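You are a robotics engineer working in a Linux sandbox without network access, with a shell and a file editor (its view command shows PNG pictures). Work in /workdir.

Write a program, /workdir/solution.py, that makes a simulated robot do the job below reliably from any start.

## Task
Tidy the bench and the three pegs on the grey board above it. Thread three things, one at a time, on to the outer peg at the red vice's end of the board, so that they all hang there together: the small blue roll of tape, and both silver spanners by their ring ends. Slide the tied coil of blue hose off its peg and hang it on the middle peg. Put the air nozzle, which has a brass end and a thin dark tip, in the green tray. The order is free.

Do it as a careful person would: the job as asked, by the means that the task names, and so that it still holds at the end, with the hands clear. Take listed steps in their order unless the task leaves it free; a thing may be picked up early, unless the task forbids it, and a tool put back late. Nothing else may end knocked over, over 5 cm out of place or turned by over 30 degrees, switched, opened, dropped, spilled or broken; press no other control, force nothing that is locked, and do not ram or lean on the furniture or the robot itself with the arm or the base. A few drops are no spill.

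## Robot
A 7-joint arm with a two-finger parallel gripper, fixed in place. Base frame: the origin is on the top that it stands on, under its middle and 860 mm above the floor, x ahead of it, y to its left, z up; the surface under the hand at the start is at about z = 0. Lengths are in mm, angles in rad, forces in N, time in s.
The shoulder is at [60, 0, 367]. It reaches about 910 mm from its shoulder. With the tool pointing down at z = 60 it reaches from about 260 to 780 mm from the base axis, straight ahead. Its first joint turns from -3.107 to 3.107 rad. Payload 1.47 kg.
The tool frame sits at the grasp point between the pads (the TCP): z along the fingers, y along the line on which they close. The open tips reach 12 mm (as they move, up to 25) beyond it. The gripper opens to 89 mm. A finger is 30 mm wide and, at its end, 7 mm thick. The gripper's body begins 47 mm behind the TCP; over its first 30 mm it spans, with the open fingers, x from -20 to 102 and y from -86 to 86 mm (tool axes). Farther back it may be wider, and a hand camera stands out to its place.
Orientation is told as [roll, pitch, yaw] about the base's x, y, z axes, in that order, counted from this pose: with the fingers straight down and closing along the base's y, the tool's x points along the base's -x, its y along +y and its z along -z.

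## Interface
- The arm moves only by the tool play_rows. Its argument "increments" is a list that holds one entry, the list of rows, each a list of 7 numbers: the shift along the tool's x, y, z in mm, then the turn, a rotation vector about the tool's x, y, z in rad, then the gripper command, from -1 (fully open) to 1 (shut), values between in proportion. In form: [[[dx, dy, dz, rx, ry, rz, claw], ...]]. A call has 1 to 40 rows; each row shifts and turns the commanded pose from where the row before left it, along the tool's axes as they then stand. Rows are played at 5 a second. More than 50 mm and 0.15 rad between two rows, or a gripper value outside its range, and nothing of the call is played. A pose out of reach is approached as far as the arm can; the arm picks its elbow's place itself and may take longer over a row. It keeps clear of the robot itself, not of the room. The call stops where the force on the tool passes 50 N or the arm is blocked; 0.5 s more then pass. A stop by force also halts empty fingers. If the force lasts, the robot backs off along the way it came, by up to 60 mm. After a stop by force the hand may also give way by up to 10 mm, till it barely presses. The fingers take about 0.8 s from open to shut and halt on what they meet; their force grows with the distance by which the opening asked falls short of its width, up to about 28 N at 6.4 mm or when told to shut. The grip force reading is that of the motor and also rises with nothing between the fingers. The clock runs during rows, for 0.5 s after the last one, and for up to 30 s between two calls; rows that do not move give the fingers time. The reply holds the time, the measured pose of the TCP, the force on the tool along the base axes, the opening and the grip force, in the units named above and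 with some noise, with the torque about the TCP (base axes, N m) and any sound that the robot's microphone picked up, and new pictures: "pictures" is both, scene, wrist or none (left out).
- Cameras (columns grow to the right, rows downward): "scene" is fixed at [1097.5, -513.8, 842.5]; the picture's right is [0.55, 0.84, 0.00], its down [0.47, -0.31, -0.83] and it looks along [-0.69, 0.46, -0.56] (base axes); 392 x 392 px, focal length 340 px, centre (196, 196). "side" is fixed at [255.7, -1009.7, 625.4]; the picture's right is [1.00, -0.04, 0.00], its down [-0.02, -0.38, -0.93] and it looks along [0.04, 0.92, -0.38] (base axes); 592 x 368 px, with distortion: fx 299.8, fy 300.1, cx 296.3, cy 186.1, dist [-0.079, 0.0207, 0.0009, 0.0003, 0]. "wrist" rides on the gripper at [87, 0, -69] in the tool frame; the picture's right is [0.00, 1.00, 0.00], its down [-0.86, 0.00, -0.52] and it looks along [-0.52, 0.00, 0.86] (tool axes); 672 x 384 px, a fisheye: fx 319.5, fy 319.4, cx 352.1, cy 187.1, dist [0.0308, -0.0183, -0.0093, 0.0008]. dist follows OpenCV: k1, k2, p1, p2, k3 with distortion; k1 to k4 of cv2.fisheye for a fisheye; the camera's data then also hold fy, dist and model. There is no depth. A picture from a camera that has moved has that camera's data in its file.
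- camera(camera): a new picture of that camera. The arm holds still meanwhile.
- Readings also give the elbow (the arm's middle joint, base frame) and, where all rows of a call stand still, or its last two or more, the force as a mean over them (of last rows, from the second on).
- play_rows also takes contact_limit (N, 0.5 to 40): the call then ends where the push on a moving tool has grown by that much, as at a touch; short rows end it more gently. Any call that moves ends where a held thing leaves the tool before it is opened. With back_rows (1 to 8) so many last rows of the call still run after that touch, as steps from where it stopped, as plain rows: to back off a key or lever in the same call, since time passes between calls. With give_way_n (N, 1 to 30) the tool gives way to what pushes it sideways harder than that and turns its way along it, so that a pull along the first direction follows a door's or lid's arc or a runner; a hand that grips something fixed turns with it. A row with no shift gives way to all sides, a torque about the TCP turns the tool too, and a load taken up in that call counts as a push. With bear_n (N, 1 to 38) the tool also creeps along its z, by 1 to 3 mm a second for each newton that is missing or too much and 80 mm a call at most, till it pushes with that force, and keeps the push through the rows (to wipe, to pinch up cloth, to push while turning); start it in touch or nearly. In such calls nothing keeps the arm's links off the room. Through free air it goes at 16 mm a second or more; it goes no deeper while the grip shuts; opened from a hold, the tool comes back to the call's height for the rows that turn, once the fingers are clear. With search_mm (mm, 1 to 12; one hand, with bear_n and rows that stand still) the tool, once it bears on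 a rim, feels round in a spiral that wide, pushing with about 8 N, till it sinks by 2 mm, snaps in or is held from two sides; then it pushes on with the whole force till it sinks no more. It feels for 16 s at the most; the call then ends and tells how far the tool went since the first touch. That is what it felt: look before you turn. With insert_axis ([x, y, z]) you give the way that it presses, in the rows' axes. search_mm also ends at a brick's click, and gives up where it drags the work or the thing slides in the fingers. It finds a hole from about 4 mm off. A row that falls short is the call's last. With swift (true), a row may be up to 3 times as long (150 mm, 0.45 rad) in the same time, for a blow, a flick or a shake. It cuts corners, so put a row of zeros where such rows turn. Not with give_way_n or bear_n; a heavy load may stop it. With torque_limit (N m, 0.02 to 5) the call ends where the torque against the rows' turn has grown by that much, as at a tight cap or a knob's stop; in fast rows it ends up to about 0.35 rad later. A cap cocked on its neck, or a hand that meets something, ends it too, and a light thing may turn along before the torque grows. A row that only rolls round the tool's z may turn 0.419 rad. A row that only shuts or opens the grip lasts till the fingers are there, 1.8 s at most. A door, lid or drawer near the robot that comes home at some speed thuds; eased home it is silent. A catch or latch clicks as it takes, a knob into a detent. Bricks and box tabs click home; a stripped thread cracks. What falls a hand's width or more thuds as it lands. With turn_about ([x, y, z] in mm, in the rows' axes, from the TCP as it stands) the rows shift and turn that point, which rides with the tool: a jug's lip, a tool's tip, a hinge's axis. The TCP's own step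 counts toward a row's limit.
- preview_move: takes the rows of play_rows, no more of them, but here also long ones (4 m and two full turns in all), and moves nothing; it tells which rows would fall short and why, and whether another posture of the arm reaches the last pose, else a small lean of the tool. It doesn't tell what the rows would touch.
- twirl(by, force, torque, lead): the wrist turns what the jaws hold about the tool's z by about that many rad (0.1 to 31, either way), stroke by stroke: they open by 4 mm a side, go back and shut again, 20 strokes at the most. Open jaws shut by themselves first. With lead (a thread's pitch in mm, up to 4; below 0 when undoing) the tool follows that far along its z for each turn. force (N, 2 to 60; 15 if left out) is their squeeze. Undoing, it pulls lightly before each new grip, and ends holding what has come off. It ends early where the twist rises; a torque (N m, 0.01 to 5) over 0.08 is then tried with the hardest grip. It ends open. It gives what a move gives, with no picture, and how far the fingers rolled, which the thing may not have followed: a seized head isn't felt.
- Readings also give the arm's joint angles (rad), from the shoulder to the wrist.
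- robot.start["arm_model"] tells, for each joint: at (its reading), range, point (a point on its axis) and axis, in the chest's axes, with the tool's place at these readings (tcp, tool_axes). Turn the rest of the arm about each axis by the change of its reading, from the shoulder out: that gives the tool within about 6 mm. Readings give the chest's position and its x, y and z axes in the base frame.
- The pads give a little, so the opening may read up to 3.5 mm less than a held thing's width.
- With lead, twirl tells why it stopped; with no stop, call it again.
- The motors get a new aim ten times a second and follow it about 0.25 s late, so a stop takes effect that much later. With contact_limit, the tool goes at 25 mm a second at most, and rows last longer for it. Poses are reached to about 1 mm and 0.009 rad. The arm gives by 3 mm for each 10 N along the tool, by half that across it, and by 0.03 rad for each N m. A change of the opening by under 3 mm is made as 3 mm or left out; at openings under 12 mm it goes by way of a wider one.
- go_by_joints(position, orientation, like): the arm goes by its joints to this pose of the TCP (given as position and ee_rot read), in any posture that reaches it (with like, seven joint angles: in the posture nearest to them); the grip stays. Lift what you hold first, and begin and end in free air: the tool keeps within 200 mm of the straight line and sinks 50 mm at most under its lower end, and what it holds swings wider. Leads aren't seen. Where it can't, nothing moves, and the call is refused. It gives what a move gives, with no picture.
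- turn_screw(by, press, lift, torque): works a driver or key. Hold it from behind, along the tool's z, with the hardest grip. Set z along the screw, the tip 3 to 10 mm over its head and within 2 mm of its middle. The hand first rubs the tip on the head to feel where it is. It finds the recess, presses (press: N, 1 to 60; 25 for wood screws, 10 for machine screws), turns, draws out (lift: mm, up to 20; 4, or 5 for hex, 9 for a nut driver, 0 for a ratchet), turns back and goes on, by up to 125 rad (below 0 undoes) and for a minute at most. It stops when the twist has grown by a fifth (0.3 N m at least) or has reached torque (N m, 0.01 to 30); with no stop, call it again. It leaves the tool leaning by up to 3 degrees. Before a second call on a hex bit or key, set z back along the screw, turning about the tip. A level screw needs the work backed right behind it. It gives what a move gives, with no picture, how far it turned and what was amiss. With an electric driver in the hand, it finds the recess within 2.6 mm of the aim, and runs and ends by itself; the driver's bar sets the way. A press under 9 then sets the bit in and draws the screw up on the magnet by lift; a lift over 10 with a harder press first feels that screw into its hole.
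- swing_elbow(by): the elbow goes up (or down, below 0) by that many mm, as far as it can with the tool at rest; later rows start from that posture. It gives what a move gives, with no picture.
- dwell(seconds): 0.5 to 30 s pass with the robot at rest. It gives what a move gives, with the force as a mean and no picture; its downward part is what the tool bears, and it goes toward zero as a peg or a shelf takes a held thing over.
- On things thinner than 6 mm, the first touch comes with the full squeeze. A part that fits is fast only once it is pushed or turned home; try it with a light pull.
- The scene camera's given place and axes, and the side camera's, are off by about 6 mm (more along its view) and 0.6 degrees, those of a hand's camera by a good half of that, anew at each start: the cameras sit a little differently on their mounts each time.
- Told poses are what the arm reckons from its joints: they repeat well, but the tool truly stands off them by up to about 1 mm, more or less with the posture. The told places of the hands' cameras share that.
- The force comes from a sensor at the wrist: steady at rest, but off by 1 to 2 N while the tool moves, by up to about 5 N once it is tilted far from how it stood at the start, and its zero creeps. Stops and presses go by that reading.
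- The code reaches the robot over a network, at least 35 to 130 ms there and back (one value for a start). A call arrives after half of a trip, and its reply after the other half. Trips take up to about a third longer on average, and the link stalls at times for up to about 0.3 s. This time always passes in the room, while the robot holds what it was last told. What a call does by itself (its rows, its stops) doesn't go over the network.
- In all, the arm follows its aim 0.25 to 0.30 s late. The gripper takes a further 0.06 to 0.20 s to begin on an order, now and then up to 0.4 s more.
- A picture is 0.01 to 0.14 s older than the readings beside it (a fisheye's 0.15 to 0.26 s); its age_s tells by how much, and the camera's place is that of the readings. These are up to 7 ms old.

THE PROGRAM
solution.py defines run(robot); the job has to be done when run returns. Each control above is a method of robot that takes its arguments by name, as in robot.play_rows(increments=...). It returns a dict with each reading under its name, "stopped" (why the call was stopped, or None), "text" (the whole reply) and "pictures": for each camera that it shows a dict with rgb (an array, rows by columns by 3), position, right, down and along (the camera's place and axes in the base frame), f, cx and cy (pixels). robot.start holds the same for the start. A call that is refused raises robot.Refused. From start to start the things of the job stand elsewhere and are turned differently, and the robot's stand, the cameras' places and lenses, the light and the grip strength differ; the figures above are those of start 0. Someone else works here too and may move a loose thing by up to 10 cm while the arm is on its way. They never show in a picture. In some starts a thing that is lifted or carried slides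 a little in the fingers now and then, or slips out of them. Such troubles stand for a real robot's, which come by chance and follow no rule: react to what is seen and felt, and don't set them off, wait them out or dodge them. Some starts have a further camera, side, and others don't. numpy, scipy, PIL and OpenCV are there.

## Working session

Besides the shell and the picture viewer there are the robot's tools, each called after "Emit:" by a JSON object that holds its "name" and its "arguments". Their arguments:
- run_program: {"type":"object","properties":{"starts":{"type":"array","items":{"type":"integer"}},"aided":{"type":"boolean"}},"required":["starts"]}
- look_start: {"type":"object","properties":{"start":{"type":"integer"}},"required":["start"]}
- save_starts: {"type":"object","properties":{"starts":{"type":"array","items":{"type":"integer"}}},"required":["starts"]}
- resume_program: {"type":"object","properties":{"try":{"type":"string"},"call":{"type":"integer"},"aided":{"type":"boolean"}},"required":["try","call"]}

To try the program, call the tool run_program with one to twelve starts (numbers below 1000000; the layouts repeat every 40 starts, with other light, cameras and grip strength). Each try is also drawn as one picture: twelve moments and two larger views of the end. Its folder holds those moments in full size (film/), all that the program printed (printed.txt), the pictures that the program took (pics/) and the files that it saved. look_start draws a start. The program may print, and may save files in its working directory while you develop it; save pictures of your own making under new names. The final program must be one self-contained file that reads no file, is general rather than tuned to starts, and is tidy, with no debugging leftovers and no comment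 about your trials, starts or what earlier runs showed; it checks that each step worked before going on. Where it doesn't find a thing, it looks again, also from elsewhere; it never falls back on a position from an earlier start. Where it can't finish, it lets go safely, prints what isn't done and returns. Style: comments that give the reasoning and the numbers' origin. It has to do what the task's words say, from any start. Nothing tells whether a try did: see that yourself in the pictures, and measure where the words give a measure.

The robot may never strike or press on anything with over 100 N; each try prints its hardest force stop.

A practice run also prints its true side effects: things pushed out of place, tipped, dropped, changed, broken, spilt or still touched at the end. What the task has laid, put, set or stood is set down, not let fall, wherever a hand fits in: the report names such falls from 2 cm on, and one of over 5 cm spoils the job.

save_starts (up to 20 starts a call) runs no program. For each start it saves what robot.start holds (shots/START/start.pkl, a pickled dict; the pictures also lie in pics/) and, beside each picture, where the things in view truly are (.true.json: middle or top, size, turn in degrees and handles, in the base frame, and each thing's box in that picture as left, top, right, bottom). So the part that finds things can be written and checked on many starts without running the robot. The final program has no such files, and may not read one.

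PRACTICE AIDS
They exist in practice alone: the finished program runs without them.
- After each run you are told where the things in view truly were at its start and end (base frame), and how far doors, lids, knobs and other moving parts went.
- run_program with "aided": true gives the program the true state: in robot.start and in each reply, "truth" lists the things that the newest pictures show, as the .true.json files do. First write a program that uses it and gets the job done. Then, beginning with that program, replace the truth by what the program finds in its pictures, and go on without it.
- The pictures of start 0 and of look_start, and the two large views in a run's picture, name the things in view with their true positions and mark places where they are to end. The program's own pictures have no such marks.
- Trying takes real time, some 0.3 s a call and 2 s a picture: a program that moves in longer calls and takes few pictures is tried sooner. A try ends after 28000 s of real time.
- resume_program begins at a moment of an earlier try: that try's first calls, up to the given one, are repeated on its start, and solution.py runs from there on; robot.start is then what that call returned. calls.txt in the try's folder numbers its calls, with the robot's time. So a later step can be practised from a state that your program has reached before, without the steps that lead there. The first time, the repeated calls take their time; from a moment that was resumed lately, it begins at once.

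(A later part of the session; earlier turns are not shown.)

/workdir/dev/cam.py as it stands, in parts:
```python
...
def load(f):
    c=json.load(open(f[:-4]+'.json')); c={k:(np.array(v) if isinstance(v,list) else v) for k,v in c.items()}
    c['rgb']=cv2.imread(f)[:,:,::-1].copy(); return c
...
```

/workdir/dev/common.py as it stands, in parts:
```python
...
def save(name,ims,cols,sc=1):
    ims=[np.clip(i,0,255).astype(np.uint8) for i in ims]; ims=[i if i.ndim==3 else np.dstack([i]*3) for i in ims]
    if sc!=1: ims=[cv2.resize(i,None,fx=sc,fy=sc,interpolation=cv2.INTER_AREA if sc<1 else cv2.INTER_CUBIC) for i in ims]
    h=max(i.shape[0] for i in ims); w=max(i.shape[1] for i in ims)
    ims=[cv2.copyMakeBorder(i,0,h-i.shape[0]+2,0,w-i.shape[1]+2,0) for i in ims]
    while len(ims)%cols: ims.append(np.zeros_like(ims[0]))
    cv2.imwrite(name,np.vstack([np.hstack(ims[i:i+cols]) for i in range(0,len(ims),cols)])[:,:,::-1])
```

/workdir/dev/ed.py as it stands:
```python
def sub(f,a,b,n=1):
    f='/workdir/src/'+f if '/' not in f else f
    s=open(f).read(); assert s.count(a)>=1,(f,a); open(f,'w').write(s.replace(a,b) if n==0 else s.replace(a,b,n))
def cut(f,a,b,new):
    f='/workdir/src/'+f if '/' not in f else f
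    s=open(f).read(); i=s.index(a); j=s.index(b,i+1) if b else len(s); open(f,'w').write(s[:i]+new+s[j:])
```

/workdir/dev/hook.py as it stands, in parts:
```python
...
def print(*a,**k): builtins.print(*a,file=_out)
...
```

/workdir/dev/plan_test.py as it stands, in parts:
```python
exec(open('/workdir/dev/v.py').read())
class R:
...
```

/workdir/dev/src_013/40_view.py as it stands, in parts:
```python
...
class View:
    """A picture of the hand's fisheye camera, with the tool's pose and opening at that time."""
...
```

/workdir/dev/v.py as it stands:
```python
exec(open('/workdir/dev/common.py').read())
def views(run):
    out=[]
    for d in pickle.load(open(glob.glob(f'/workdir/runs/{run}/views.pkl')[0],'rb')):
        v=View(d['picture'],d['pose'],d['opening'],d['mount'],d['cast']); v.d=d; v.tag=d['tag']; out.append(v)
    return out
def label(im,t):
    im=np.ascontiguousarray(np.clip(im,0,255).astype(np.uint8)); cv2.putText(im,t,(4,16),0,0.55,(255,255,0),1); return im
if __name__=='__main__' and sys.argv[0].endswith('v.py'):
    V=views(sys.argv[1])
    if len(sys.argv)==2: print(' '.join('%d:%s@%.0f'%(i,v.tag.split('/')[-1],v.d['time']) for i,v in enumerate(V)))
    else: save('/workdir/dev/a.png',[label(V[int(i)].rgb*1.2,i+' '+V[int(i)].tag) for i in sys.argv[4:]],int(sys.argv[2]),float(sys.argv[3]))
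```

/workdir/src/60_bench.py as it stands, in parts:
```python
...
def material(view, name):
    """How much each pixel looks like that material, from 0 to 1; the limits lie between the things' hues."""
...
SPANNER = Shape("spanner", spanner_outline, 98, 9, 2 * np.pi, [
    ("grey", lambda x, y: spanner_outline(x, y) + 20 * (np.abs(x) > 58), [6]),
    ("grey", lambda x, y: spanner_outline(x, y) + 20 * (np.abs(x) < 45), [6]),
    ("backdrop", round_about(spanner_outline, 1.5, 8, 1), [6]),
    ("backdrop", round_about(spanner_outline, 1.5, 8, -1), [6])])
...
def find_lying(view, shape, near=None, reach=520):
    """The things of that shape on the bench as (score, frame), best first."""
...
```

View /workdir/dev/a.png

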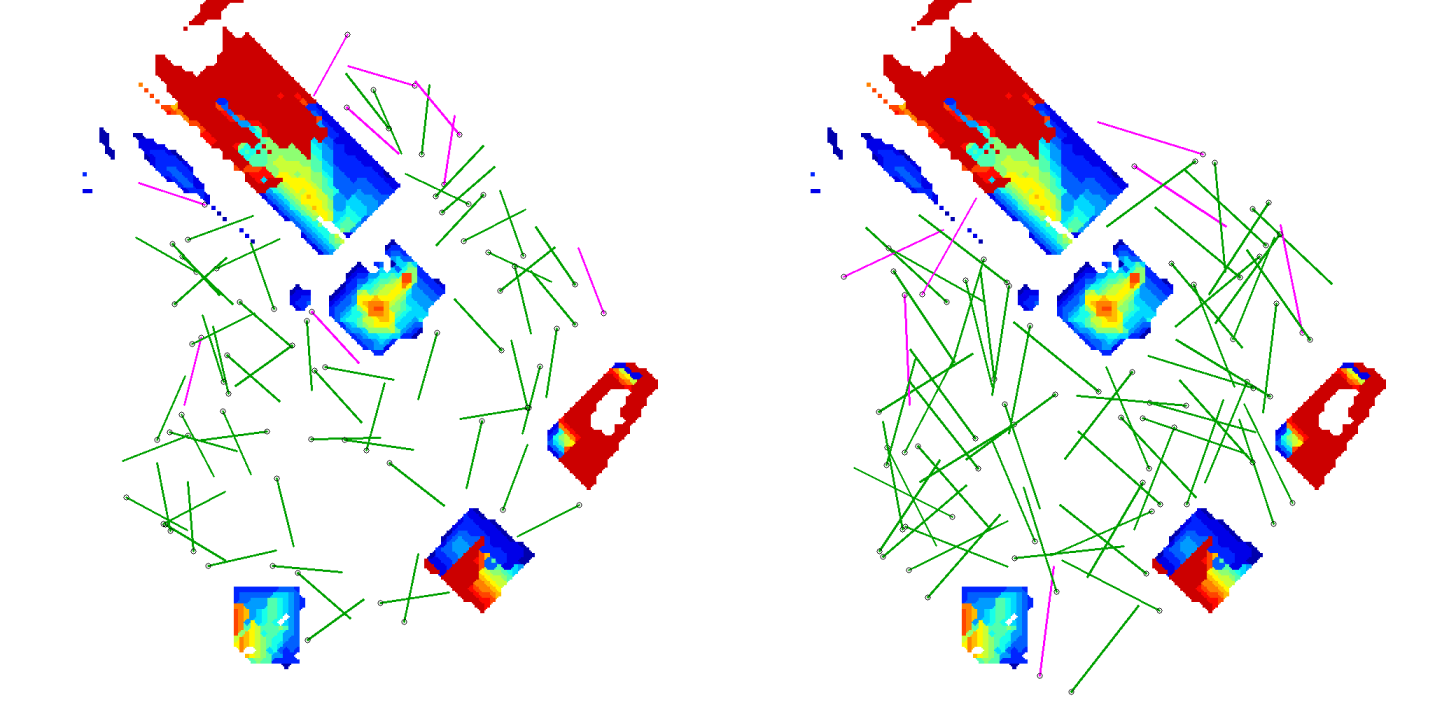

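```bash
cd /workdir; free -m | head -2; df -h /workdir | tail -1; python3 - <<'E'
import pickle
d=pickle.load(open('/workdir/runs/015_start45/views.pkl','rb')); pickle.dump(d[:80],open('/workdir/runs/015_start45/views.pkl','wb'))
exec(open('/workdir/dev/ed.py').read())
cut('/workdir/dev/v.py','def views(run)','def label','''class Lazy:
    def __init__(s,D): s.D=D
    def __len__(s): return len(s.D)
    def __getitem__(s,i):
        if isinstance(i,slice): return Lazy(s.D[i])
        d=s.D[i]; v=View(d['picture'],d['pose'],d['opening'],d['mount'],d['cast']); v.d=d; v.tag=d['tag']; return v
    def at(s,t): return s[min(range(len(s.D)),key=lambda i:abs(s.D[i]['time']-t))]
def views(run): return Lazy(pickle.load(open(glob.glob(f'/workdir/runs/{run}/views.pkl')[0],'rb')))
''')
E
cat > dev/t2.py <<'E'
exec(open('/workdir/dev/v.py').read())
A=views('015_start45'); B=views('015_start66'); C=views('015_start50')
v=A.at(502.4); print(v.d['cast'],[x.d['cast'] for x in (B[0],C[0])])
ims=[label(v.rgb,'45'),np.dstack([material(v,'grey'),material(v,'backdrop'),0*v.light])*255,label(C[22].rgb,'50:22')]+[label(B[i].rgb,'66:%d'%i) for i in (0,1,2,3,7,8)]
print([(s,f[0]) for s,f in find_lying(v,SPANNER,np.array([546,52,0]),130)])
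save('/workdir/dev/a.png',ims,3,0.8)
E
python3 dev/t2.py
```

```text
               total        used        free      shared  buff/cache   available
Mem:            3984         258        3817          13          64        3726
/dev/vda        252G  4.4G   77G   6% /
(np.float32(0.20588973), np.float32(1.1748912)) [(np.float32(0.014394425), np.float32(-0.0069662416)), (np.float32(0.02281896), np.float32(-0.005966536))]
[]
```

View /workdir/dev/a.png

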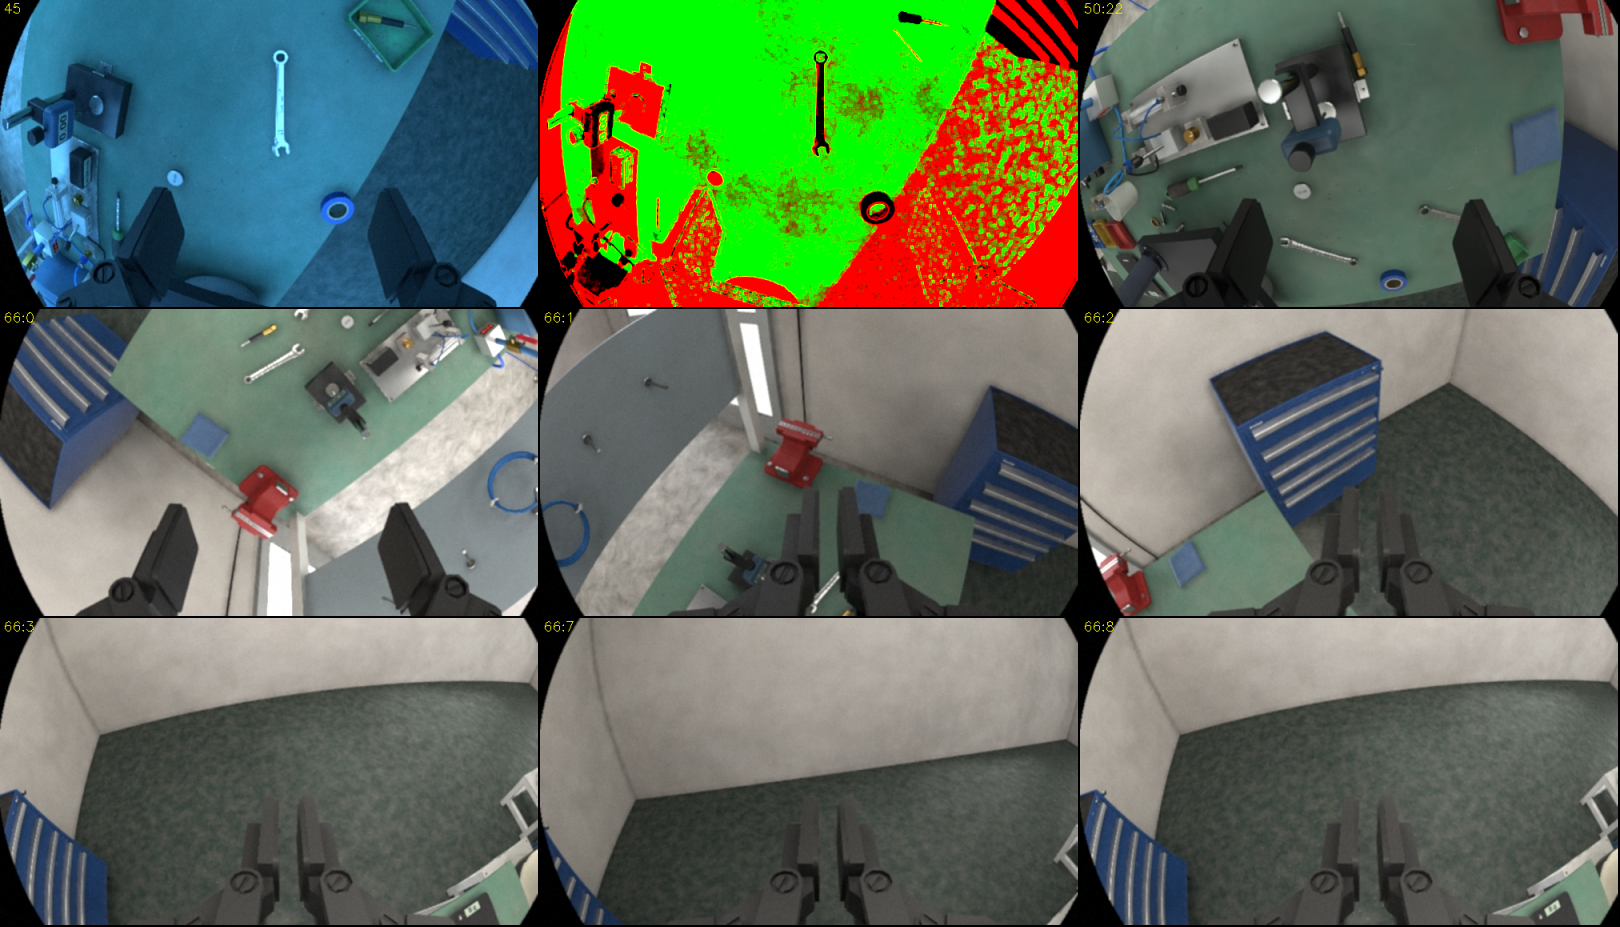

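```bash
cd /workdir; ls; wc -l src/*; cat src/10_head.py src/20_model.py src/30_arm.py
```

```text
__pycache__
dev
pics
runs
shots
solution.py
src
start0
   93 src/10_head.py
  121 src/20_model.py
  178 src/30_arm.py
  117 src/40_view.py
  189 src/50_board.py
  290 src/60_bench.py
  153 src/70_grips.py
  648 src/80_job.py
 1789 total
"""Tidies the bench: moves the hose coil, hangs the spanners and the tape, puts the nozzle in the tray.

Everything is found with the hand's camera. Lengths are in mm, angles in rad unless a name or a
comment says degrees, forces in N. The sizes of things were measured in rectified pictures.
"""
import heapq
import itertools

import cv2
import numpy as np
from scipy import ndimage, optimize
from scipy.spatial.transform import Rotation

UP = np.array([0.0, 0.0, 1.0])
TOOL_AT_ZERO = np.diag([-1.0, 1.0, -1.0])  # the tool's axes where roll, pitch and yaw read zero
DEG = np.pi / 180


class Failed(Exception):
    """A step did not work; its text says what was seen or felt."""


class Missing(Failed):
    """A thing was looked for everywhere and not found."""


# ---------------------------------------------------------------------------------- geometry

def unit(v):
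    v = np.asarray(v, float)
    return v / np.linalg.norm(v, axis=-1, keepdims=True)


def heading(angle):
    return np.array([np.cos(angle), np.sin(angle), 0.0])


def bearing(v):
    return np.arctan2(v[1], v[0])


def turn(vector):
    return Rotation.from_rotvec(vector).as_matrix()


def turn_between(a, b):
    """The rotation vector, in the axes a, that brings a to b."""
    return Rotation.from_matrix(a.T @ b).as_rotvec()


def tool_axes(z, x):
    """The tool's axes (as columns) with the fingers along z and the camera on the side of x."""
    z = unit(z)
    x = unit(x - z * np.dot(x, z))
    return np.column_stack([x, np.cross(z, x), z])


def roll_pitch_yaw(axes):
    """The tool's orientation as the robot takes it; the roll is what remains, so a level tool is no trouble."""
    m = axes @ TOOL_AT_ZERO
    yaw, pitch = bearing(m[:, 0]), np.arctan2(-m[2, 0], np.hypot(m[0, 0], m[1, 0]))
    rest = turn([0, -pitch, 0]) @ turn([0, 0, -yaw]) @ m
    return [float(np.arctan2(rest[2, 1], rest[1, 1])), float(pitch), float(yaw)]


def compose(a, b):
    """The pose b, given in the frame a, in the frame that a is given in; a pose is (position, axes)."""
    return a[0] + a[1] @ b[0], a[1] @ b[1]


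def invert(pose):
    return -pose[1].T @ pose[0], pose[1].T


def moved(pose, shift):
    return pose[0] + shift, pose[1]


def between(a, b, step, angle):
    """Poses from a (left out) to b in a straight line, at most step and angle apart."""
    shift, spin = b[0] - a[0], turn_between(a[1], b[1])
    n = max(1, int(np.ceil(max(np.linalg.norm(shift) / step, np.linalg.norm(spin) / angle))))
    return [(a[0] + shift * k / n, a[1] @ turn(spin * k / n)) for k in range(1, n + 1)]


def through(poses, step, angle):
    return [pose for a, b in zip(poses, poses[1:]) for pose in between(a, b, step, angle)]


def circle(centre, radius, e1, e2, n=48):
    a = np.arange(n)[:, None] * 2 * np.pi / n
    return centre + radius * (np.cos(a) * e1 + np.sin(a) * e2)


# ------------------------------------------------------------------------- the robot's shape

OPEN = 88.8           # the widest opening, as it reads
TRANSIT_Z = 250.0     # the tallest thing on the bench, the gauge's column, ends about 25 mm lower
PLATE = np.array([[-140.0, -120.0, 62.0], [140.0, 220.0, 106.0]])  # the robot's own base plate
MAST = np.array([-100.0, 180.0])                                   # and its own camera mast


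def tip_reach(opening):
    """How far the fingertips stand beyond the TCP; felt on a flat top at these openings."""
    return float(np.interp(opening, [0, 13, 27, 45, 62, OPEN], [24.4, 25.3, 25.3, 23.6, 20.9, 12.3]))


def hand_spheres(opening):
    """The hand as spheres (x, y, z, radius in the tool frame): fingers, links, body, camera."""
    tip, half = tip_reach(opening), opening / 2
    knuckle_y = np.interp(opening, [0, 44, OPEN], [46, 60, 75])
    knuckle_z = np.interp(opening, [0, 44, OPEN], [-42, -52, -68])
    spheres = [(-42, 0, -92, 19), (-42, 0, -110, 19), (92, 0, -83, 20), (60, 0, -106, 12), (0, 0, -76, 27)]
    for s in (-1, 1):
        for x in (-11, 0, 11):
            spheres += [(x, s * (half + 3.5), tip - 4, 4), (x * 0.8, s * (half + 7), tip - 17, 7),
                        (x * 0.8, s * (half + 7), tip - 32, 7)]
        spheres += [(0, s * (half + 11), tip - 50, 14), (0, s * knuckle_y, knuckle_z, 12),
                    (0, s * (half + 11 + knuckle_y) / 2, (tip - 50 + knuckle_z) / 2, 12),
                    (0, s * 27, -76, 27), (0, s * 16, -118, 35), (15, s * 43, -58, 10), (-15, s * 43, -58, 10)]
    return np.array(spheres, float)


def clear_of_stand(centres, radii):
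    """How far spheres stay from the robot's plate, foot, column and mast."""
    x, y, z = np.moveaxis(centres, -1, 0)
    plate = np.linalg.norm(centres - np.clip(centres, PLATE[0], PLATE[1]), axis=-1)
    foot = np.hypot(np.maximum(np.hypot(x, y) - 100, 0), np.maximum(z - PLATE[0, 2], 0))
    column = np.hypot(np.hypot(x - 60, y), np.maximum(z - 367, 0)) - 48
    from_mast = np.hypot(x - MAST[0], y - MAST[1])
    mast = np.minimum(np.hypot(from_mast, np.maximum(z - 830, 0)) - 32, np.hypot(from_mast, z - 870) - 65)
    return np.minimum.reduce([plate, foot, column, mast]) - radii


class Kinematics:
    """The arm's model; every method takes many postures at once."""

    SHOULDER = slice(0, 4)    # spheres that turn on the column
    UPPER_ARM = slice(0, 10)
    FOREARM = slice(10, 15)
    WRIST = 15                # this sphere and all after it ride with the wrist or the hand
    HAND = 19

    def __init__(self, start):
        model = start["arm_model"]
        chest, origin = np.array(start["chest axes"]).T, np.array(start["chest position"])
        self.at = np.array(model["at"])
        self.axes = unit(np.array(model["axis"]) @ chest.T)
        self.points = np.array(model["point"]) @ chest.T + origin
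        self.tcp = chest @ model["tcp"] + origin
        self.tool = chest @ np.array(model["tool_axes"]).T
        self.shoulder = self.points[1]
        self.low, self.high = np.array(model["range"]).T + [[0.06], [-0.06]]
        self.low[3] = 0.56  # the elbow is straight at 0.40; nearer to that the arm follows rows badly
        self.cross = np.array([np.cross(np.eye(3), axis) for axis in self.axes])

    def forward(self, q):
        """The TCP, the tool's axes, and each joint's axis and a point on it."""
        q = np.atleast_2d(q)
        rotation, shift = np.tile(np.eye(3), (len(q), 1, 1)), np.zeros((len(q), 3))
        axes, points = [], []
        for j, k in enumerate(self.cross):
            axes.append(rotation @ self.axes[j])
            points.append(rotation @ self.points[j] + shift)
            a = (q[:, j] - self.at[j])[:, None, None]
            rotation = rotation @ (np.eye(3) + np.sin(a) * k + (1 - np.cos(a)) * (k @ k))
            shift = points[-1] - rotation @ self.points[j]
        return rotation @ self.tcp + shift, rotation @ self.tool, np.array(axes), np.array(points)

    def inverse(self, pose, q, rounds):
        """Least-norm steps toward the pose, as the arm itself takes them; also tells which arrive."""
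        for _ in range(rounds):
            tcp, tool, axes, points = self.forward(q)
            spin = Rotation.from_matrix(pose[1] @ tool.transpose(0, 2, 1)).as_rotvec()
            error = np.hstack([(pose[0] - tcp) / 300, spin])  # 300 mm weigh as much as 1 rad
            jacobian = np.concatenate([np.cross(axes, tcp - points) / 300, axes], 2).transpose(1, 0, 2)
            damped = jacobian.transpose(0, 2, 1) @ jacobian + 2e-4 * np.eye(6)
            step = (jacobian @ np.linalg.solve(damped, error[..., None]))[..., 0]
            step /= np.maximum(1, 2 * np.abs(step).max(1, keepdims=True))
            q = np.clip(q + step, self.low, self.high)
        return q, np.linalg.norm(error, axis=1) < 3e-3

    def spheres(self, q, hand):
        """Centres and radii of spheres that cover the moving links and the hand."""
        tcp, tool, a, p = self.forward(q)
        shoulder, elbow, wrist = p[1], p[3], p[4]
        knee = wrist - 280 * a[4]
        links = [(shoulder + along * a[2] + aside * a[1], r) for along, aside, r in
                 ((0, 80, 45), (60, 80, 45), (110, 55, 48), (150, 10, 46), (215, 0, 48))]
        links += [(elbow, 48), (elbow - 80 * a[3], 46), ((elbow + knee) / 2 - 80 * a[3], 46),
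                  (knee - 70 * a[3], 46), (knee, 46)]
        links += [(wrist - back * a[4] - aside * a[5], r) for back, aside, r in
                  ((220, 0, 43), (160, 0, 42), (100, 25, 40), (50, 50, 38), (0, 50, 40))]
        links += [(wrist, 42)] + [(tcp - back * tool[:, :, 2], 41) for back in (260, 210, 165)]
        centres = np.concatenate([np.stack([c for c, _ in links], 1),
                                  tcp[:, None] + hand[:, :3] @ tool.transpose(0, 2, 1)], 1)
        return centres, np.concatenate([[r for _, r in links], hand[:, 3]])

    def clearance(self, q, hand, room):
        """The least gap of each posture to the robot itself and to the room."""
        centres, radii = self.spheres(q, hand)

        def gap(a, b):
            apart = np.linalg.norm(centres[:, a, None] - centres[:, None, b], axis=-1)
            return (apart - radii[a, None] - radii[b]).min((1, 2))

        moving = slice(self.SHOULDER.stop, None)
        return np.minimum.reduce([
            clear_of_stand(centres[:, moving], radii[moving]).min(1),
            room(centres[:, moving], radii[moving]).min(1),
            gap(slice(self.FOREARM.start + 1, None), self.SHOULDER),
            gap(slice(self.WRIST, None), self.UPPER_ARM),
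            gap(slice(self.HAND, None), self.FOREARM) + 10])  # these two are built to pass closely


# ------------------------------------------------------------------------------------ moving

NO_LOAD = np.zeros((0, 4))


class Arm:
    """Moves the robot and remembers its last reading."""

    def __init__(self, robot):
        self.robot = robot
        self.reading = robot.start
        self.model = Kinematics(robot.start)
        self.random = np.random.default_rng(0)
        self.claw = -1.0
        self.load = NO_LOAD   # spheres round what the hand carries
        self.bumps = []       # where the tool was bound for when it met something in what seemed free air

    @property
    def pose(self):
        angles = Rotation.from_euler("xyz", self.reading["ee_rot"])
        return np.array(self.reading["position"], float), angles.as_matrix() @ TOOL_AT_ZERO

    @property
    def joints(self):
        return np.array(self.reading["joint angles"], float)

    @property
    def opening(self):
        return self.reading["width"]

    @property
    def force(self):
        return np.array(self.reading["force"], float)

    def hand(self):
        return np.vstack([hand_spheres(self.opening), self.load])

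    def play(self, rows, **options):
        """Plays the rows; returns why they were stopped, or None."""
        for first in range(0, len(rows), 40):
            self.reading = self.robot.play_rows(increments=[rows[first:first + 40]], **options)
            if self.reading["stopped"]:
                return self.reading["stopped"]
        return None

    def follow(self, poses, step=30.0, angle=0.12, **options):
        """Goes through the poses in straight lines; a row lasts 0.2 s, so step sets the speed."""
        rows, (position, axes) = [], self.pose
        for to, to_axes in through([self.pose] + list(poses), step, angle):
            rows.append([*map(float, axes.T @ (to - position)), *map(float, turn_between(axes, to_axes)), self.claw])
            position, axes = to, to_axes
        return self.play(rows, **options)

    def go(self, poses, **options):
        """As follow, through what should be free air."""
        stopped = self.follow(poses, **options)
        if stopped:
            raise Failed(stopped)
        if np.linalg.norm(self.pose[0] - poses[-1][0]) > 8:
            raise Failed("the arm fell short of its aim")

    def retrace(self, path, **options):
        """Goes back to the start of a path from wherever on it the tool stands."""
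        def off(k):
            a, b = path[k][0], path[k + 1][0]
            share = np.clip((self.pose[0] - a) @ (b - a) / max((b - a) @ (b - a), 1e-6), 0, 1)
            return np.linalg.norm(a + share * (b - a) - self.pose[0])

        self.go(path[min(range(len(path) - 1), key=off)::-1], **options)

    def touch(self, shift, step, limit):
        """Creeps by that shift; True if it met something on the way."""
        return bool(self.follow([moved(self.pose, shift)], step=step, contact_limit=limit))

    def rest(self, **options):
        self.play([[0.0] * 6 + [self.claw]], **options)

    def set_opening(self, opening):
        self.claw = float(np.clip(1 - 2 * opening / OPEN, -1, 1))
        self.rest()
        return self.opening

    def shut(self):
        """Shuts by 5 mm at a time: at full speed, a finger that rode up on something would strike a blow."""
        self.claw = 1.0
        self.play([[0.0] * 6 + [float(1 - 2 * opening / OPEN)] for opening in np.arange(self.opening - 5, 12, -5)]
                  + [[0.0] * 6 + [self.claw]])
        return self.opening

    def postures(self, poses, room, hand=None, seeds=120):
        """Ways to go through the poses in straight lines, best first.

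        Each is (cost, posture at the first pose, posture at the last). They are solved at the last pose, the
        hardest one, and traced back from there.
        """
        model, hand = self.model, self.hand() if hand is None else hand
        q = self.random.uniform(model.low, model.high, (seeds, 7))
        q[:seeds // 4] = np.clip(self.joints + self.random.normal(0, 0.4, (seeds // 4, 7)), model.low, model.high)
        q[0] = self.joints
        q, alive = model.inverse(poses[-1], q, 40)
        q = last = q[alive]
        gap, slack, jerk = np.full(len(q), np.inf), np.full(len(q), np.inf), np.zeros(len(q))
        for pose in [poses[-1]] + through(poses[::-1], 30, 0.12):
            if not len(q):
                return []
            before = q
            q, alive = model.inverse(pose, q, 4)
            gap = np.minimum(gap, model.clearance(q, hand, room))
            slack = np.minimum(slack, np.minimum(q - model.low, model.high - q).min(1))
            jerk = np.maximum(jerk, np.abs(q - before).max(1))  # large near a singular posture
            alive &= (gap > 0) & (slack > 1e-3)
            q, last, gap, slack, jerk = (x[alive] for x in (q, last, gap, slack, jerk))
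        if not len(q):
            return []
        elbow_z = model.forward(q)[3][3][:, 2]
        cost = (0.25 * np.linalg.norm(q - self.joints, axis=1) + np.maximum(0, 40 - gap) / 15
                + 6 * np.maximum(0, 0.25 - slack) + 6 * np.maximum(0, jerk - 0.2) - elbow_z / 200)
        return [(cost[i], q[i], last[i]) for i in np.argsort(cost)]

    def route(self, goal, room):
        """Postures that lead to the goal by straight lines in joint space, or None."""
        model, hand, here = self.model, self.hand(), self.joints
        ends = model.clearance(np.array([here, goal]), hand, room)

        def free(a, b):
            q = np.linspace(a, b, int(np.abs(b - a).max() / 0.05) + 2)
            # 20 mm of gap are asked for, less only while leaving or nearing a tight end.
            need = np.minimum(20, np.minimum(ends[0] - 3 + 40 * np.abs(q - here).max(1),
                                             ends[1] - 3 + 40 * np.abs(q - goal).max(1)))
            return (model.clearance(q, hand, room) > need).all()

        if free(here, goal):
            return [goal]
        vias = here + self.random.uniform(0, 1, (600, 1)) * (goal - here)
        vias += self.random.normal(0, 1, (600, 7)) * self.random.uniform(0.15, 0.9, (600, 1))
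        vias = np.clip(vias, model.low, model.high)
        vias = vias[model.clearance(vias, hand, room) > 35]
        vias = vias[np.argsort(np.linalg.norm(vias - here, axis=1) + np.linalg.norm(vias - goal, axis=1))]
        leaving, nearing = [], []
        for via in vias[:60]:
            leaves, nears = free(here, via), free(via, goal)
            if leaves and nears:
                return [via, goal]
            leaving += [via] * bool(leaves)
            nearing += [via] * bool(nears)
        for a, b in itertools.product(leaving[:6], nearing[:6]):
            if free(a, b):
                return [a, b, goal]
        return None

    def swing(self, goal):
        """Goes along a straight line in joint space; False if the arm refuses or strays from it.

        Over a long step go_by_joints may choose another posture and sweep wide, so the steps are short.
        """
        for q in np.linspace(self.joints, goal, int(np.abs(goal - self.joints).max() / 0.35) + 2)[1:]:
            tcp, tool = (x[0] for x in self.model.forward(q)[:2])
            try:
                self.reading = self.robot.go_by_joints(position=tcp.tolist(), orientation=roll_pitch_yaw(tool),
                                                       like=q.tolist())
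            except self.robot.Refused:
                return False
            if self.reading["stopped"]:
                if self.opening > 3:  # nothing has slipped out, so something stood in the way
                    self.bumps.append(tcp)
                raise Failed(self.reading["stopped"])
            if np.abs(self.joints - q).max() > 0.4:
                return False
        return True

    def travel(self, postures, room):
        """Goes to the first of these postures that a free route leads to; False if there is none."""
        for _, goal, _ in postures[:24:3]:
            route = self.route(goal, room)
            if route and all(self.swing(q) for q in route):
                return True
        return False
```

```bash
cd /workdir; cat src/40_view.py src/50_board.py
```

```text
# ---------------------------------------------------------------------------------- pictures

CAMERA = np.array([87.0, 0.0, -69.0])  # the hand camera's place in the tool frame


def chroma(rgb):
    """Brightness, greenness and blueness as logarithms: shade shifts only the first, a cast all alike."""
    r, g, b = np.moveaxis(np.log(rgb + 6.0), -1, 0)  # the 6 keeps the grain of dark parts small
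    return g, g - (r + b) / 2, b - r


class View:
    """A picture of the hand's fisheye camera, with the tool's pose and opening at that time."""

    def __init__(self, picture, pose, opening, mount, cast):
        self.picture, self.pose, self.opening = picture, pose, opening
        self.rgb = picture["rgb"].astype(np.float32)
        self.focal = np.array([picture["f"], picture["fy"]])
        self.centre = np.array([picture["cx"], picture["cy"]])
        self.light, green, blue = chroma(cv2.GaussianBlur(self.rgb, (0, 0), 0.7))
        self.green, self.blue = green - np.float32(cast[0]), blue - np.float32(cast[1])
        self.remount(mount)

    def remount(self, mount):
        """Corrects the told place of the camera by a shift and a turn in the tool's axes."""
        u, _, v = np.linalg.svd(np.array([self.picture[k] for k in ("right", "down", "along")]))
        self.position = self.picture["position"] + self.pose[1] @ mount[:3]
        self.axes = u @ v @ turn(self.pose[1] @ mount[3:]).T

    def stretch(self, angle):
        k, a = self.picture["dist"], angle * angle
        return 1 + a * (k[0] + a * (k[1] + a * (k[2] + a * k[3])))

    def project(self, points):
        q = (points - self.position) @ self.axes.T
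        radius = np.hypot(q[..., 0], q[..., 1]) + 1e-9
        angle = np.minimum(np.arctan2(radius, q[..., 2]), 1.35)  # beyond the lens's circle anyway
        return self.centre + self.focal * q[..., :2] * (angle * self.stretch(angle) / radius)[..., None]

    def rays(self, pixels):
        xy = (np.asarray(pixels, float) - self.centre) / self.focal
        angle = radius = np.linalg.norm(xy, axis=-1, keepdims=True) + 1e-9
        for _ in range(6):
            angle = radius / self.stretch(np.minimum(angle, 1.35))
        return np.concatenate([np.sin(angle) * xy / radius, np.cos(angle)], -1) @ self.axes

    def on_plane(self, pixels, point, normal):
        rays = self.rays(pixels)
        return self.position + rays * (np.dot(point - self.position, normal) / (rays @ normal))[..., None]

    def sample(self, image, points):
        """The values of an image of this view's size where the points show; zero outside it."""
        pixels = self.project(points).astype(np.float32)
        values = cv2.remap(image, pixels.reshape(-1, *pixels.shape[-2:]), None, cv2.INTER_LINEAR)
        return values.reshape(pixels.shape[:-1] + image.shape[2:])

    def of_tool(self, points):
        return self.pose[0] + points @ self.pose[1].T

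    def scale(self, point):
        """Pixels to a mm at that point."""
        return self.focal[0] / np.linalg.norm(point - self.position)

    def shows(self):
        """1 where the picture shows the room, 0 on the hand and outside the lens's circle."""
        mask = np.zeros(self.light.shape, np.uint8)
        cv2.circle(mask, tuple(int(c) for c in self.centre), int(1.06 * self.focal[0]), 1, -1)
        for *centre, radius in hand_spheres(self.opening):
            if centre[0] < 30:  # the camera does not see itself; 4 mm are added for its unknown mount
                point = self.of_tool(np.array(centre))
                cv2.circle(mask, tuple(int(c) for c in self.project(point)), int((radius + 4) * self.scale(point)), 0, -1)
        return mask.astype(np.float32)


def colour_cast(picture, pose, opening):
    """The greenness and blueness of the fingers' pads, which are a neutral grey."""
    view = View(picture, pose, opening, np.zeros(6), (0, 0))
    pads = view.of_tool(np.array([[x, side * opening / 2, z] for x in range(-9, 10, 2)
                                  for side in (-1, 1) for z in range(-24, 5, 2)]))
    return np.median(view.sample(view.green, pads)), np.median(view.sample(view.blue, pads))


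class Eye:
    """Takes the hand camera's pictures and keeps what is known of its mount and colours."""

    def __init__(self, arm):
        self.arm, self.mount = arm, np.zeros(6)
        self.cast = colour_cast(arm.reading["pictures"]["wrist"], arm.pose, arm.opening)

    def last(self):
        return View(self.arm.reading["pictures"]["wrist"], self.arm.pose, self.arm.opening, self.mount, self.cast)

    def look(self):
        self.arm.rest(pictures="wrist")  # a picture is up to 0.26 s old, so the arm first comes to rest
        return self.last()


def camera_pose(place, azimuth, pitch):
    """The tool's pose with its camera at that place, uppermost, and the fingers that far below level."""
    axes = turn(UP * azimuth) @ turn([0, pitch, 0]) @ tool_axes(heading(0), UP)
    return place - axes @ CAMERA, axes


def ramp(values, zero, one):
    return np.clip((values - zero) / (one - zero), 0, 1).astype(np.float32)


def peak(scores):
    """The highest score and its place (column, row), refined by a parabola in each direction."""
    row, column = np.unravel_index(np.argmax(scores), scores.shape)
    place = []
    for line, i in ((scores[row], column), (scores[:, column], row)):
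        a, b, c = line[i - 1:i + 2] if 0 < i < len(line) - 1 else (0, 1, 0)
        place.append(i + 0.5 * (a - c) / min(a - 2 * b + c, -1e-9))
    return float(scores[row, column]), np.array(place)


# ----------------------------------------------------------------- finding the coil and pegs

COIL_RADIUS = 61.0        # to the middle of its bundle of turns
COIL_SAG = 54.0           # from a peg's axis down to the centre of the coil on it
ROD_RADIUS = 3.0          # a peg is a round rod,
ROD_LENGTH = 70.0         # level for this long from the board to its bend,
TIP_LENGTH = 15.0         # with a tip
TIP_SLOPE = 37 * DEG      # that is turned up


def hose_pixels(view):
    """The hose is the bluest thing about: 0.95 to 1.4, against 0.15 for the board."""
    return (view.blue > 0.6) & (view.shows() > 0)


def miss_circle(view, rays, centre, normal, radius):
    """By how far each ray passes the circle, and at which of its 120 points."""
    across = unit(np.cross(normal, UP))
    points = circle(centre, radius, across, np.cross(normal, across), 120) - view.position
    squared = (points ** 2).sum(1) - (rays @ points.T) ** 2
    return np.sqrt(np.maximum(squared.min(1), 1e-6)), squared.argmin(1)


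def fit_coil(sightings, centre, yaw):
    """Fits an upright ring to rays of hose; gives its centre, its normal's bearing and how much of it shows."""
    def misses(x):
        return [miss_circle(view, rays, x[:3], heading(x[3]), COIL_RADIUS) for view, rays in sightings]

    fit = optimize.least_squares(lambda x: np.concatenate([m for m, _ in misses(x)]), [*centre, yaw],
                                 loss="cauchy", f_scale=8.0, x_scale=[1, 1, 1, 0.02], diff_step=1e-4, max_nfev=40)
    miss, where = (np.concatenate(part) for part in zip(*misses(fit.x)))
    shown = len(set(where[miss < 8] // 4)) / 30
    return fit.x[:3], fit.x[3], shown * np.mean(miss < 8)


def hose_rays(view, mask):
    pixels = np.argwhere(mask)[:, ::-1]
    return view.rays(pixels[::max(1, len(pixels) // 400)])


def find_coil(view):
    """The coil's centre and the level direction into the board behind it, or None."""
    hose = hose_pixels(view)
    closed = cv2.dilate(hose.astype(np.uint8), np.ones((13, 13), np.uint8))  # bridges the ties
    contours, tree = cv2.findContours(closed, cv2.RETR_CCOMP, cv2.CHAIN_APPROX_NONE)
    best = (0.8, None)
    for contour, (_, _, _, parent) in zip(contours, tree[0] if contours else []):
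        if parent < 0 or cv2.contourArea(contour) < 500:
            continue
        rim = cv2.drawContours(np.zeros_like(closed), [contour], 0, 1, 44)
        rays = hose_rays(view, hose & (rim > 0))
        middle = unit(view.rays(contour[:, 0]).mean(0))
        centre = view.position + middle * COIL_RADIUS / np.percentile(np.linalg.norm(rays - middle, axis=1), 90)
        for guess in (-0.7, 0.0, 0.7):
            at, yaw, quality = fit_coil([(view, rays)], centre, bearing(middle) + guess)
            into = heading(yaw) * np.sign(heading(yaw) @ middle)
            # Through the coil shows the bluish grey board, and it hangs well above the bench.
            behind = view.sample(view.blue, circle(at, 30, np.cross(into, UP), UP))
            if quality > best[0] and at[2] > 200 and abs(np.median(behind) - 0.13) < 0.15:
                best = (quality, (at, into))
    return best[1]


def refit_coil(views, centre, into, within=16):
    """The coil again, from the hose that shows near where it is thought to be."""
    sightings = []
    for view in views:
        rays = hose_rays(view, hose_pixels(view))
        rays = rays[miss_circle(view, rays, centre, into, COIL_RADIUS)[0] < within] if len(rays) else rays
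        if len(rays) > 40:
            sightings.append((view, rays))
    if not sightings:
        return centre, into, 0.0
    centre, yaw, quality = fit_coil(sightings, centre, bearing(into))
    return centre, heading(yaw), quality


def off_the_board(view):
    """0 on the plain board, 1 on what differs from it in brightness or, like bare steel, in hue."""
    light, _, blue = chroma(cv2.medianBlur(view.picture["rgb"], 61).astype(np.float32))
    warmer = cv2.GaussianBlur(blue - chroma(view.rgb)[2], (0, 0), 1.2)
    return np.maximum(ramp(np.abs(view.light - light), 0.04, 0.24), ramp(warmer, 0.04, 0.13))


def tip_direction(into):
    return -into * np.cos(TIP_SLOPE) + UP * np.sin(TIP_SLOPE)


def match_peg(view, odd, bend, into, within, rod=30.0):
    """Where the bend of a peg shows, by the outline of its tip and that much rod; and a score of up to 1."""
    across = np.cross(into, UP)
    at = view.project(bend)
    half = int(1.3 * (rod + 8) * view.scale(bend)) + 6

    def outline(radius, longer):
        image = np.zeros((8 * half + 4, 8 * half + 4), np.uint8)  # drawn four times as fine
        for axis, length in ((into, rod), (tip_direction(into), TIP_LENGTH + longer)):
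            rims = [circle(end, radius, across, np.cross(axis, across), 20) for end in (bend, bend + axis * length)]
            corners = (view.project(np.vstack(rims)) - at + half + 0.5) * 4 - 0.5
            cv2.fillConvexPoly(image, cv2.convexHull(np.round(corners * 16).astype(np.int32)), 255, shift=4)
        return cv2.resize(image, None, fx=0.25, fy=0.25, interpolation=cv2.INTER_AREA).astype(np.float32)

    inside = outline(ROD_RADIUS, 0)
    beside = outline(2 * ROD_RADIUS, ROD_RADIUS) - inside
    reach = int(within * view.scale(bend)) + 2
    if not (0 <= at[0] < odd.shape[1] and 0 <= at[1] < odd.shape[0]):
        return 0.0, at
    window = cv2.getRectSubPix(odd, (2 * (half + reach) + 1,) * 2, tuple(map(float, at)))
    score, place = peak(cv2.matchTemplate(window, inside / inside.sum() - beside / beside.sum(), cv2.TM_CCORR))
    return score, at + place - reach


def pegs_beside(views, coil, into):
    """Rough bends of the free pegs on either side of the coil, nearest first.

    The rods are level, so in a level plane at their height they show as bars at the same place
    from every viewpoint.
    """
    across = np.cross(into, UP)
    steps, depths, heights = np.arange(-440.0, 441, 2), np.arange(-80.0, 111, 2), np.arange(40.0, 71, 2)
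    grid = coil + heights[:, None, None, None] * UP + depths[:, None, None] * into + steps[:, None] * across
    seen = np.minimum.reduce([view.sample(off_the_board(view) * view.shows(), grid) for view in views])
    bars = ndimage.uniform_filter(seen, (1, 31, 3))
    bars -= np.maximum(np.roll(bars, 7, 2), np.roll(bars, -7, 2))
    bars[:, :, np.abs(steps) < COIL_RADIUS + 25] = 0
    along = bars.max((0, 1))
    found = []
    for k in np.flatnonzero((along > 0.45) & (along == ndimage.maximum_filter1d(along, 41))):
        i, j = np.unravel_index(np.argmax(bars[:, :, k]), bars.shape[:2])
        found.append(grid[i, j, k] - into * 42)  # the bar's middle is this far from the bend
    return sorted(found, key=lambda bend: np.linalg.norm(bend - coil))


def fit_pegs(views, bends, into, mount):
    """Fits two pegs' bends to the views, and with them the camera's mount unless that is given.

    Gives the bends, the way into the board, the mount and, for each peg, its misses in mm in the views that showed it.
    """
    odd = [off_the_board(view) for view in views]
    # The mount is said to be off by some 3.5 mm and 0.35 degrees.
    spread = np.repeat([3.5, 0.35 * DEG], 3) * (1 if mount is None else 1e-3)
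    bends, given = np.array(bends), np.zeros(6) if mount is None else mount
    mount = given
    for within, rod in ((16, 55.0), (5, 30.0), (3, 30.0)):
        sightings = []
        for (view, image), k in itertools.product(zip(views, odd), range(len(bends))):
            view.remount(mount)
            score, pixel = match_peg(view, image, bends[k], into, within, rod)
            if score > 0.45:
                sightings.append((view, k, pixel))

        def misses(x):
            for view in views:
                view.remount(given + x[:6] * spread)
            at = x[6:].reshape(-1, 3)
            return np.array([(view.project(at[k]) - pixel) / view.scale(at[k]) for view, k, pixel in sightings])

        def cost(x):  # a sighting is good to 0.4 mm; the last part only holds a peg that nothing showed
            return np.concatenate([misses(x).ravel() / 0.4, x[:6], (x[6:] - bends.ravel()) / 50])

        x = optimize.least_squares(cost, np.concatenate([(mount - given) / spread, bends.ravel()]), loss="soft_l1", f_scale=2).x
        off = [np.linalg.norm(miss) for miss in misses(x)]
        bends, mount = x[6:].reshape(-1, 3), given + x[:6] * spread
        into = unit(np.cross(UP, bends[-1] - bends[0]))  * np.sign(np.cross(UP, bends[-1] - bends[0]) @ into)
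    return bends, into, mount, [[o for o, s in zip(off, sightings) if s[1] == k] for k in range(len(bends))]



class Board:
    """The bends of the three pegs, the coil's own first, and the level direction into the board."""

    def __init__(self, bends, into):
        self.bends, self.into = np.array(bends), into
        self.across = np.cross(into, UP) * np.sign(np.cross(into, UP) @ (bends[-1] - bends[0]))

    def gaps(self, centres, near):
        """Distances to the board and its pegs; unless near, also to all that may hang on them."""
        axes = np.column_stack([self.across, self.into, UP])
        points, pegs = (centres - self.bends[0]) @ axes, (self.bends - self.bends[0]) @ axes
        # An air line comes down about 200 mm beyond the coil's peg and 30 mm before the bends.
        gaps = [np.hypot(np.maximum(points[..., 0] + 170, 0), np.maximum(-60 - points[..., 1], 0))]
        if near:
            boxes = [(peg + [-3, -15, -3], peg + [3, ROD_LENGTH, 12]) for peg in pegs]
        else:
            boxes = [([-75, -15, -175], pegs[-1] + [75, ROD_LENGTH, 20])]
        # The board ends about 210 mm below its pegs.
        boxes.append(([-2000, ROD_LENGTH - (0 if near else 15), -260], [2000, 2000, 2000]))
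        return np.minimum.reduce(gaps + [np.linalg.norm(points - np.clip(points, *box), axis=-1) for box in boxes])
```

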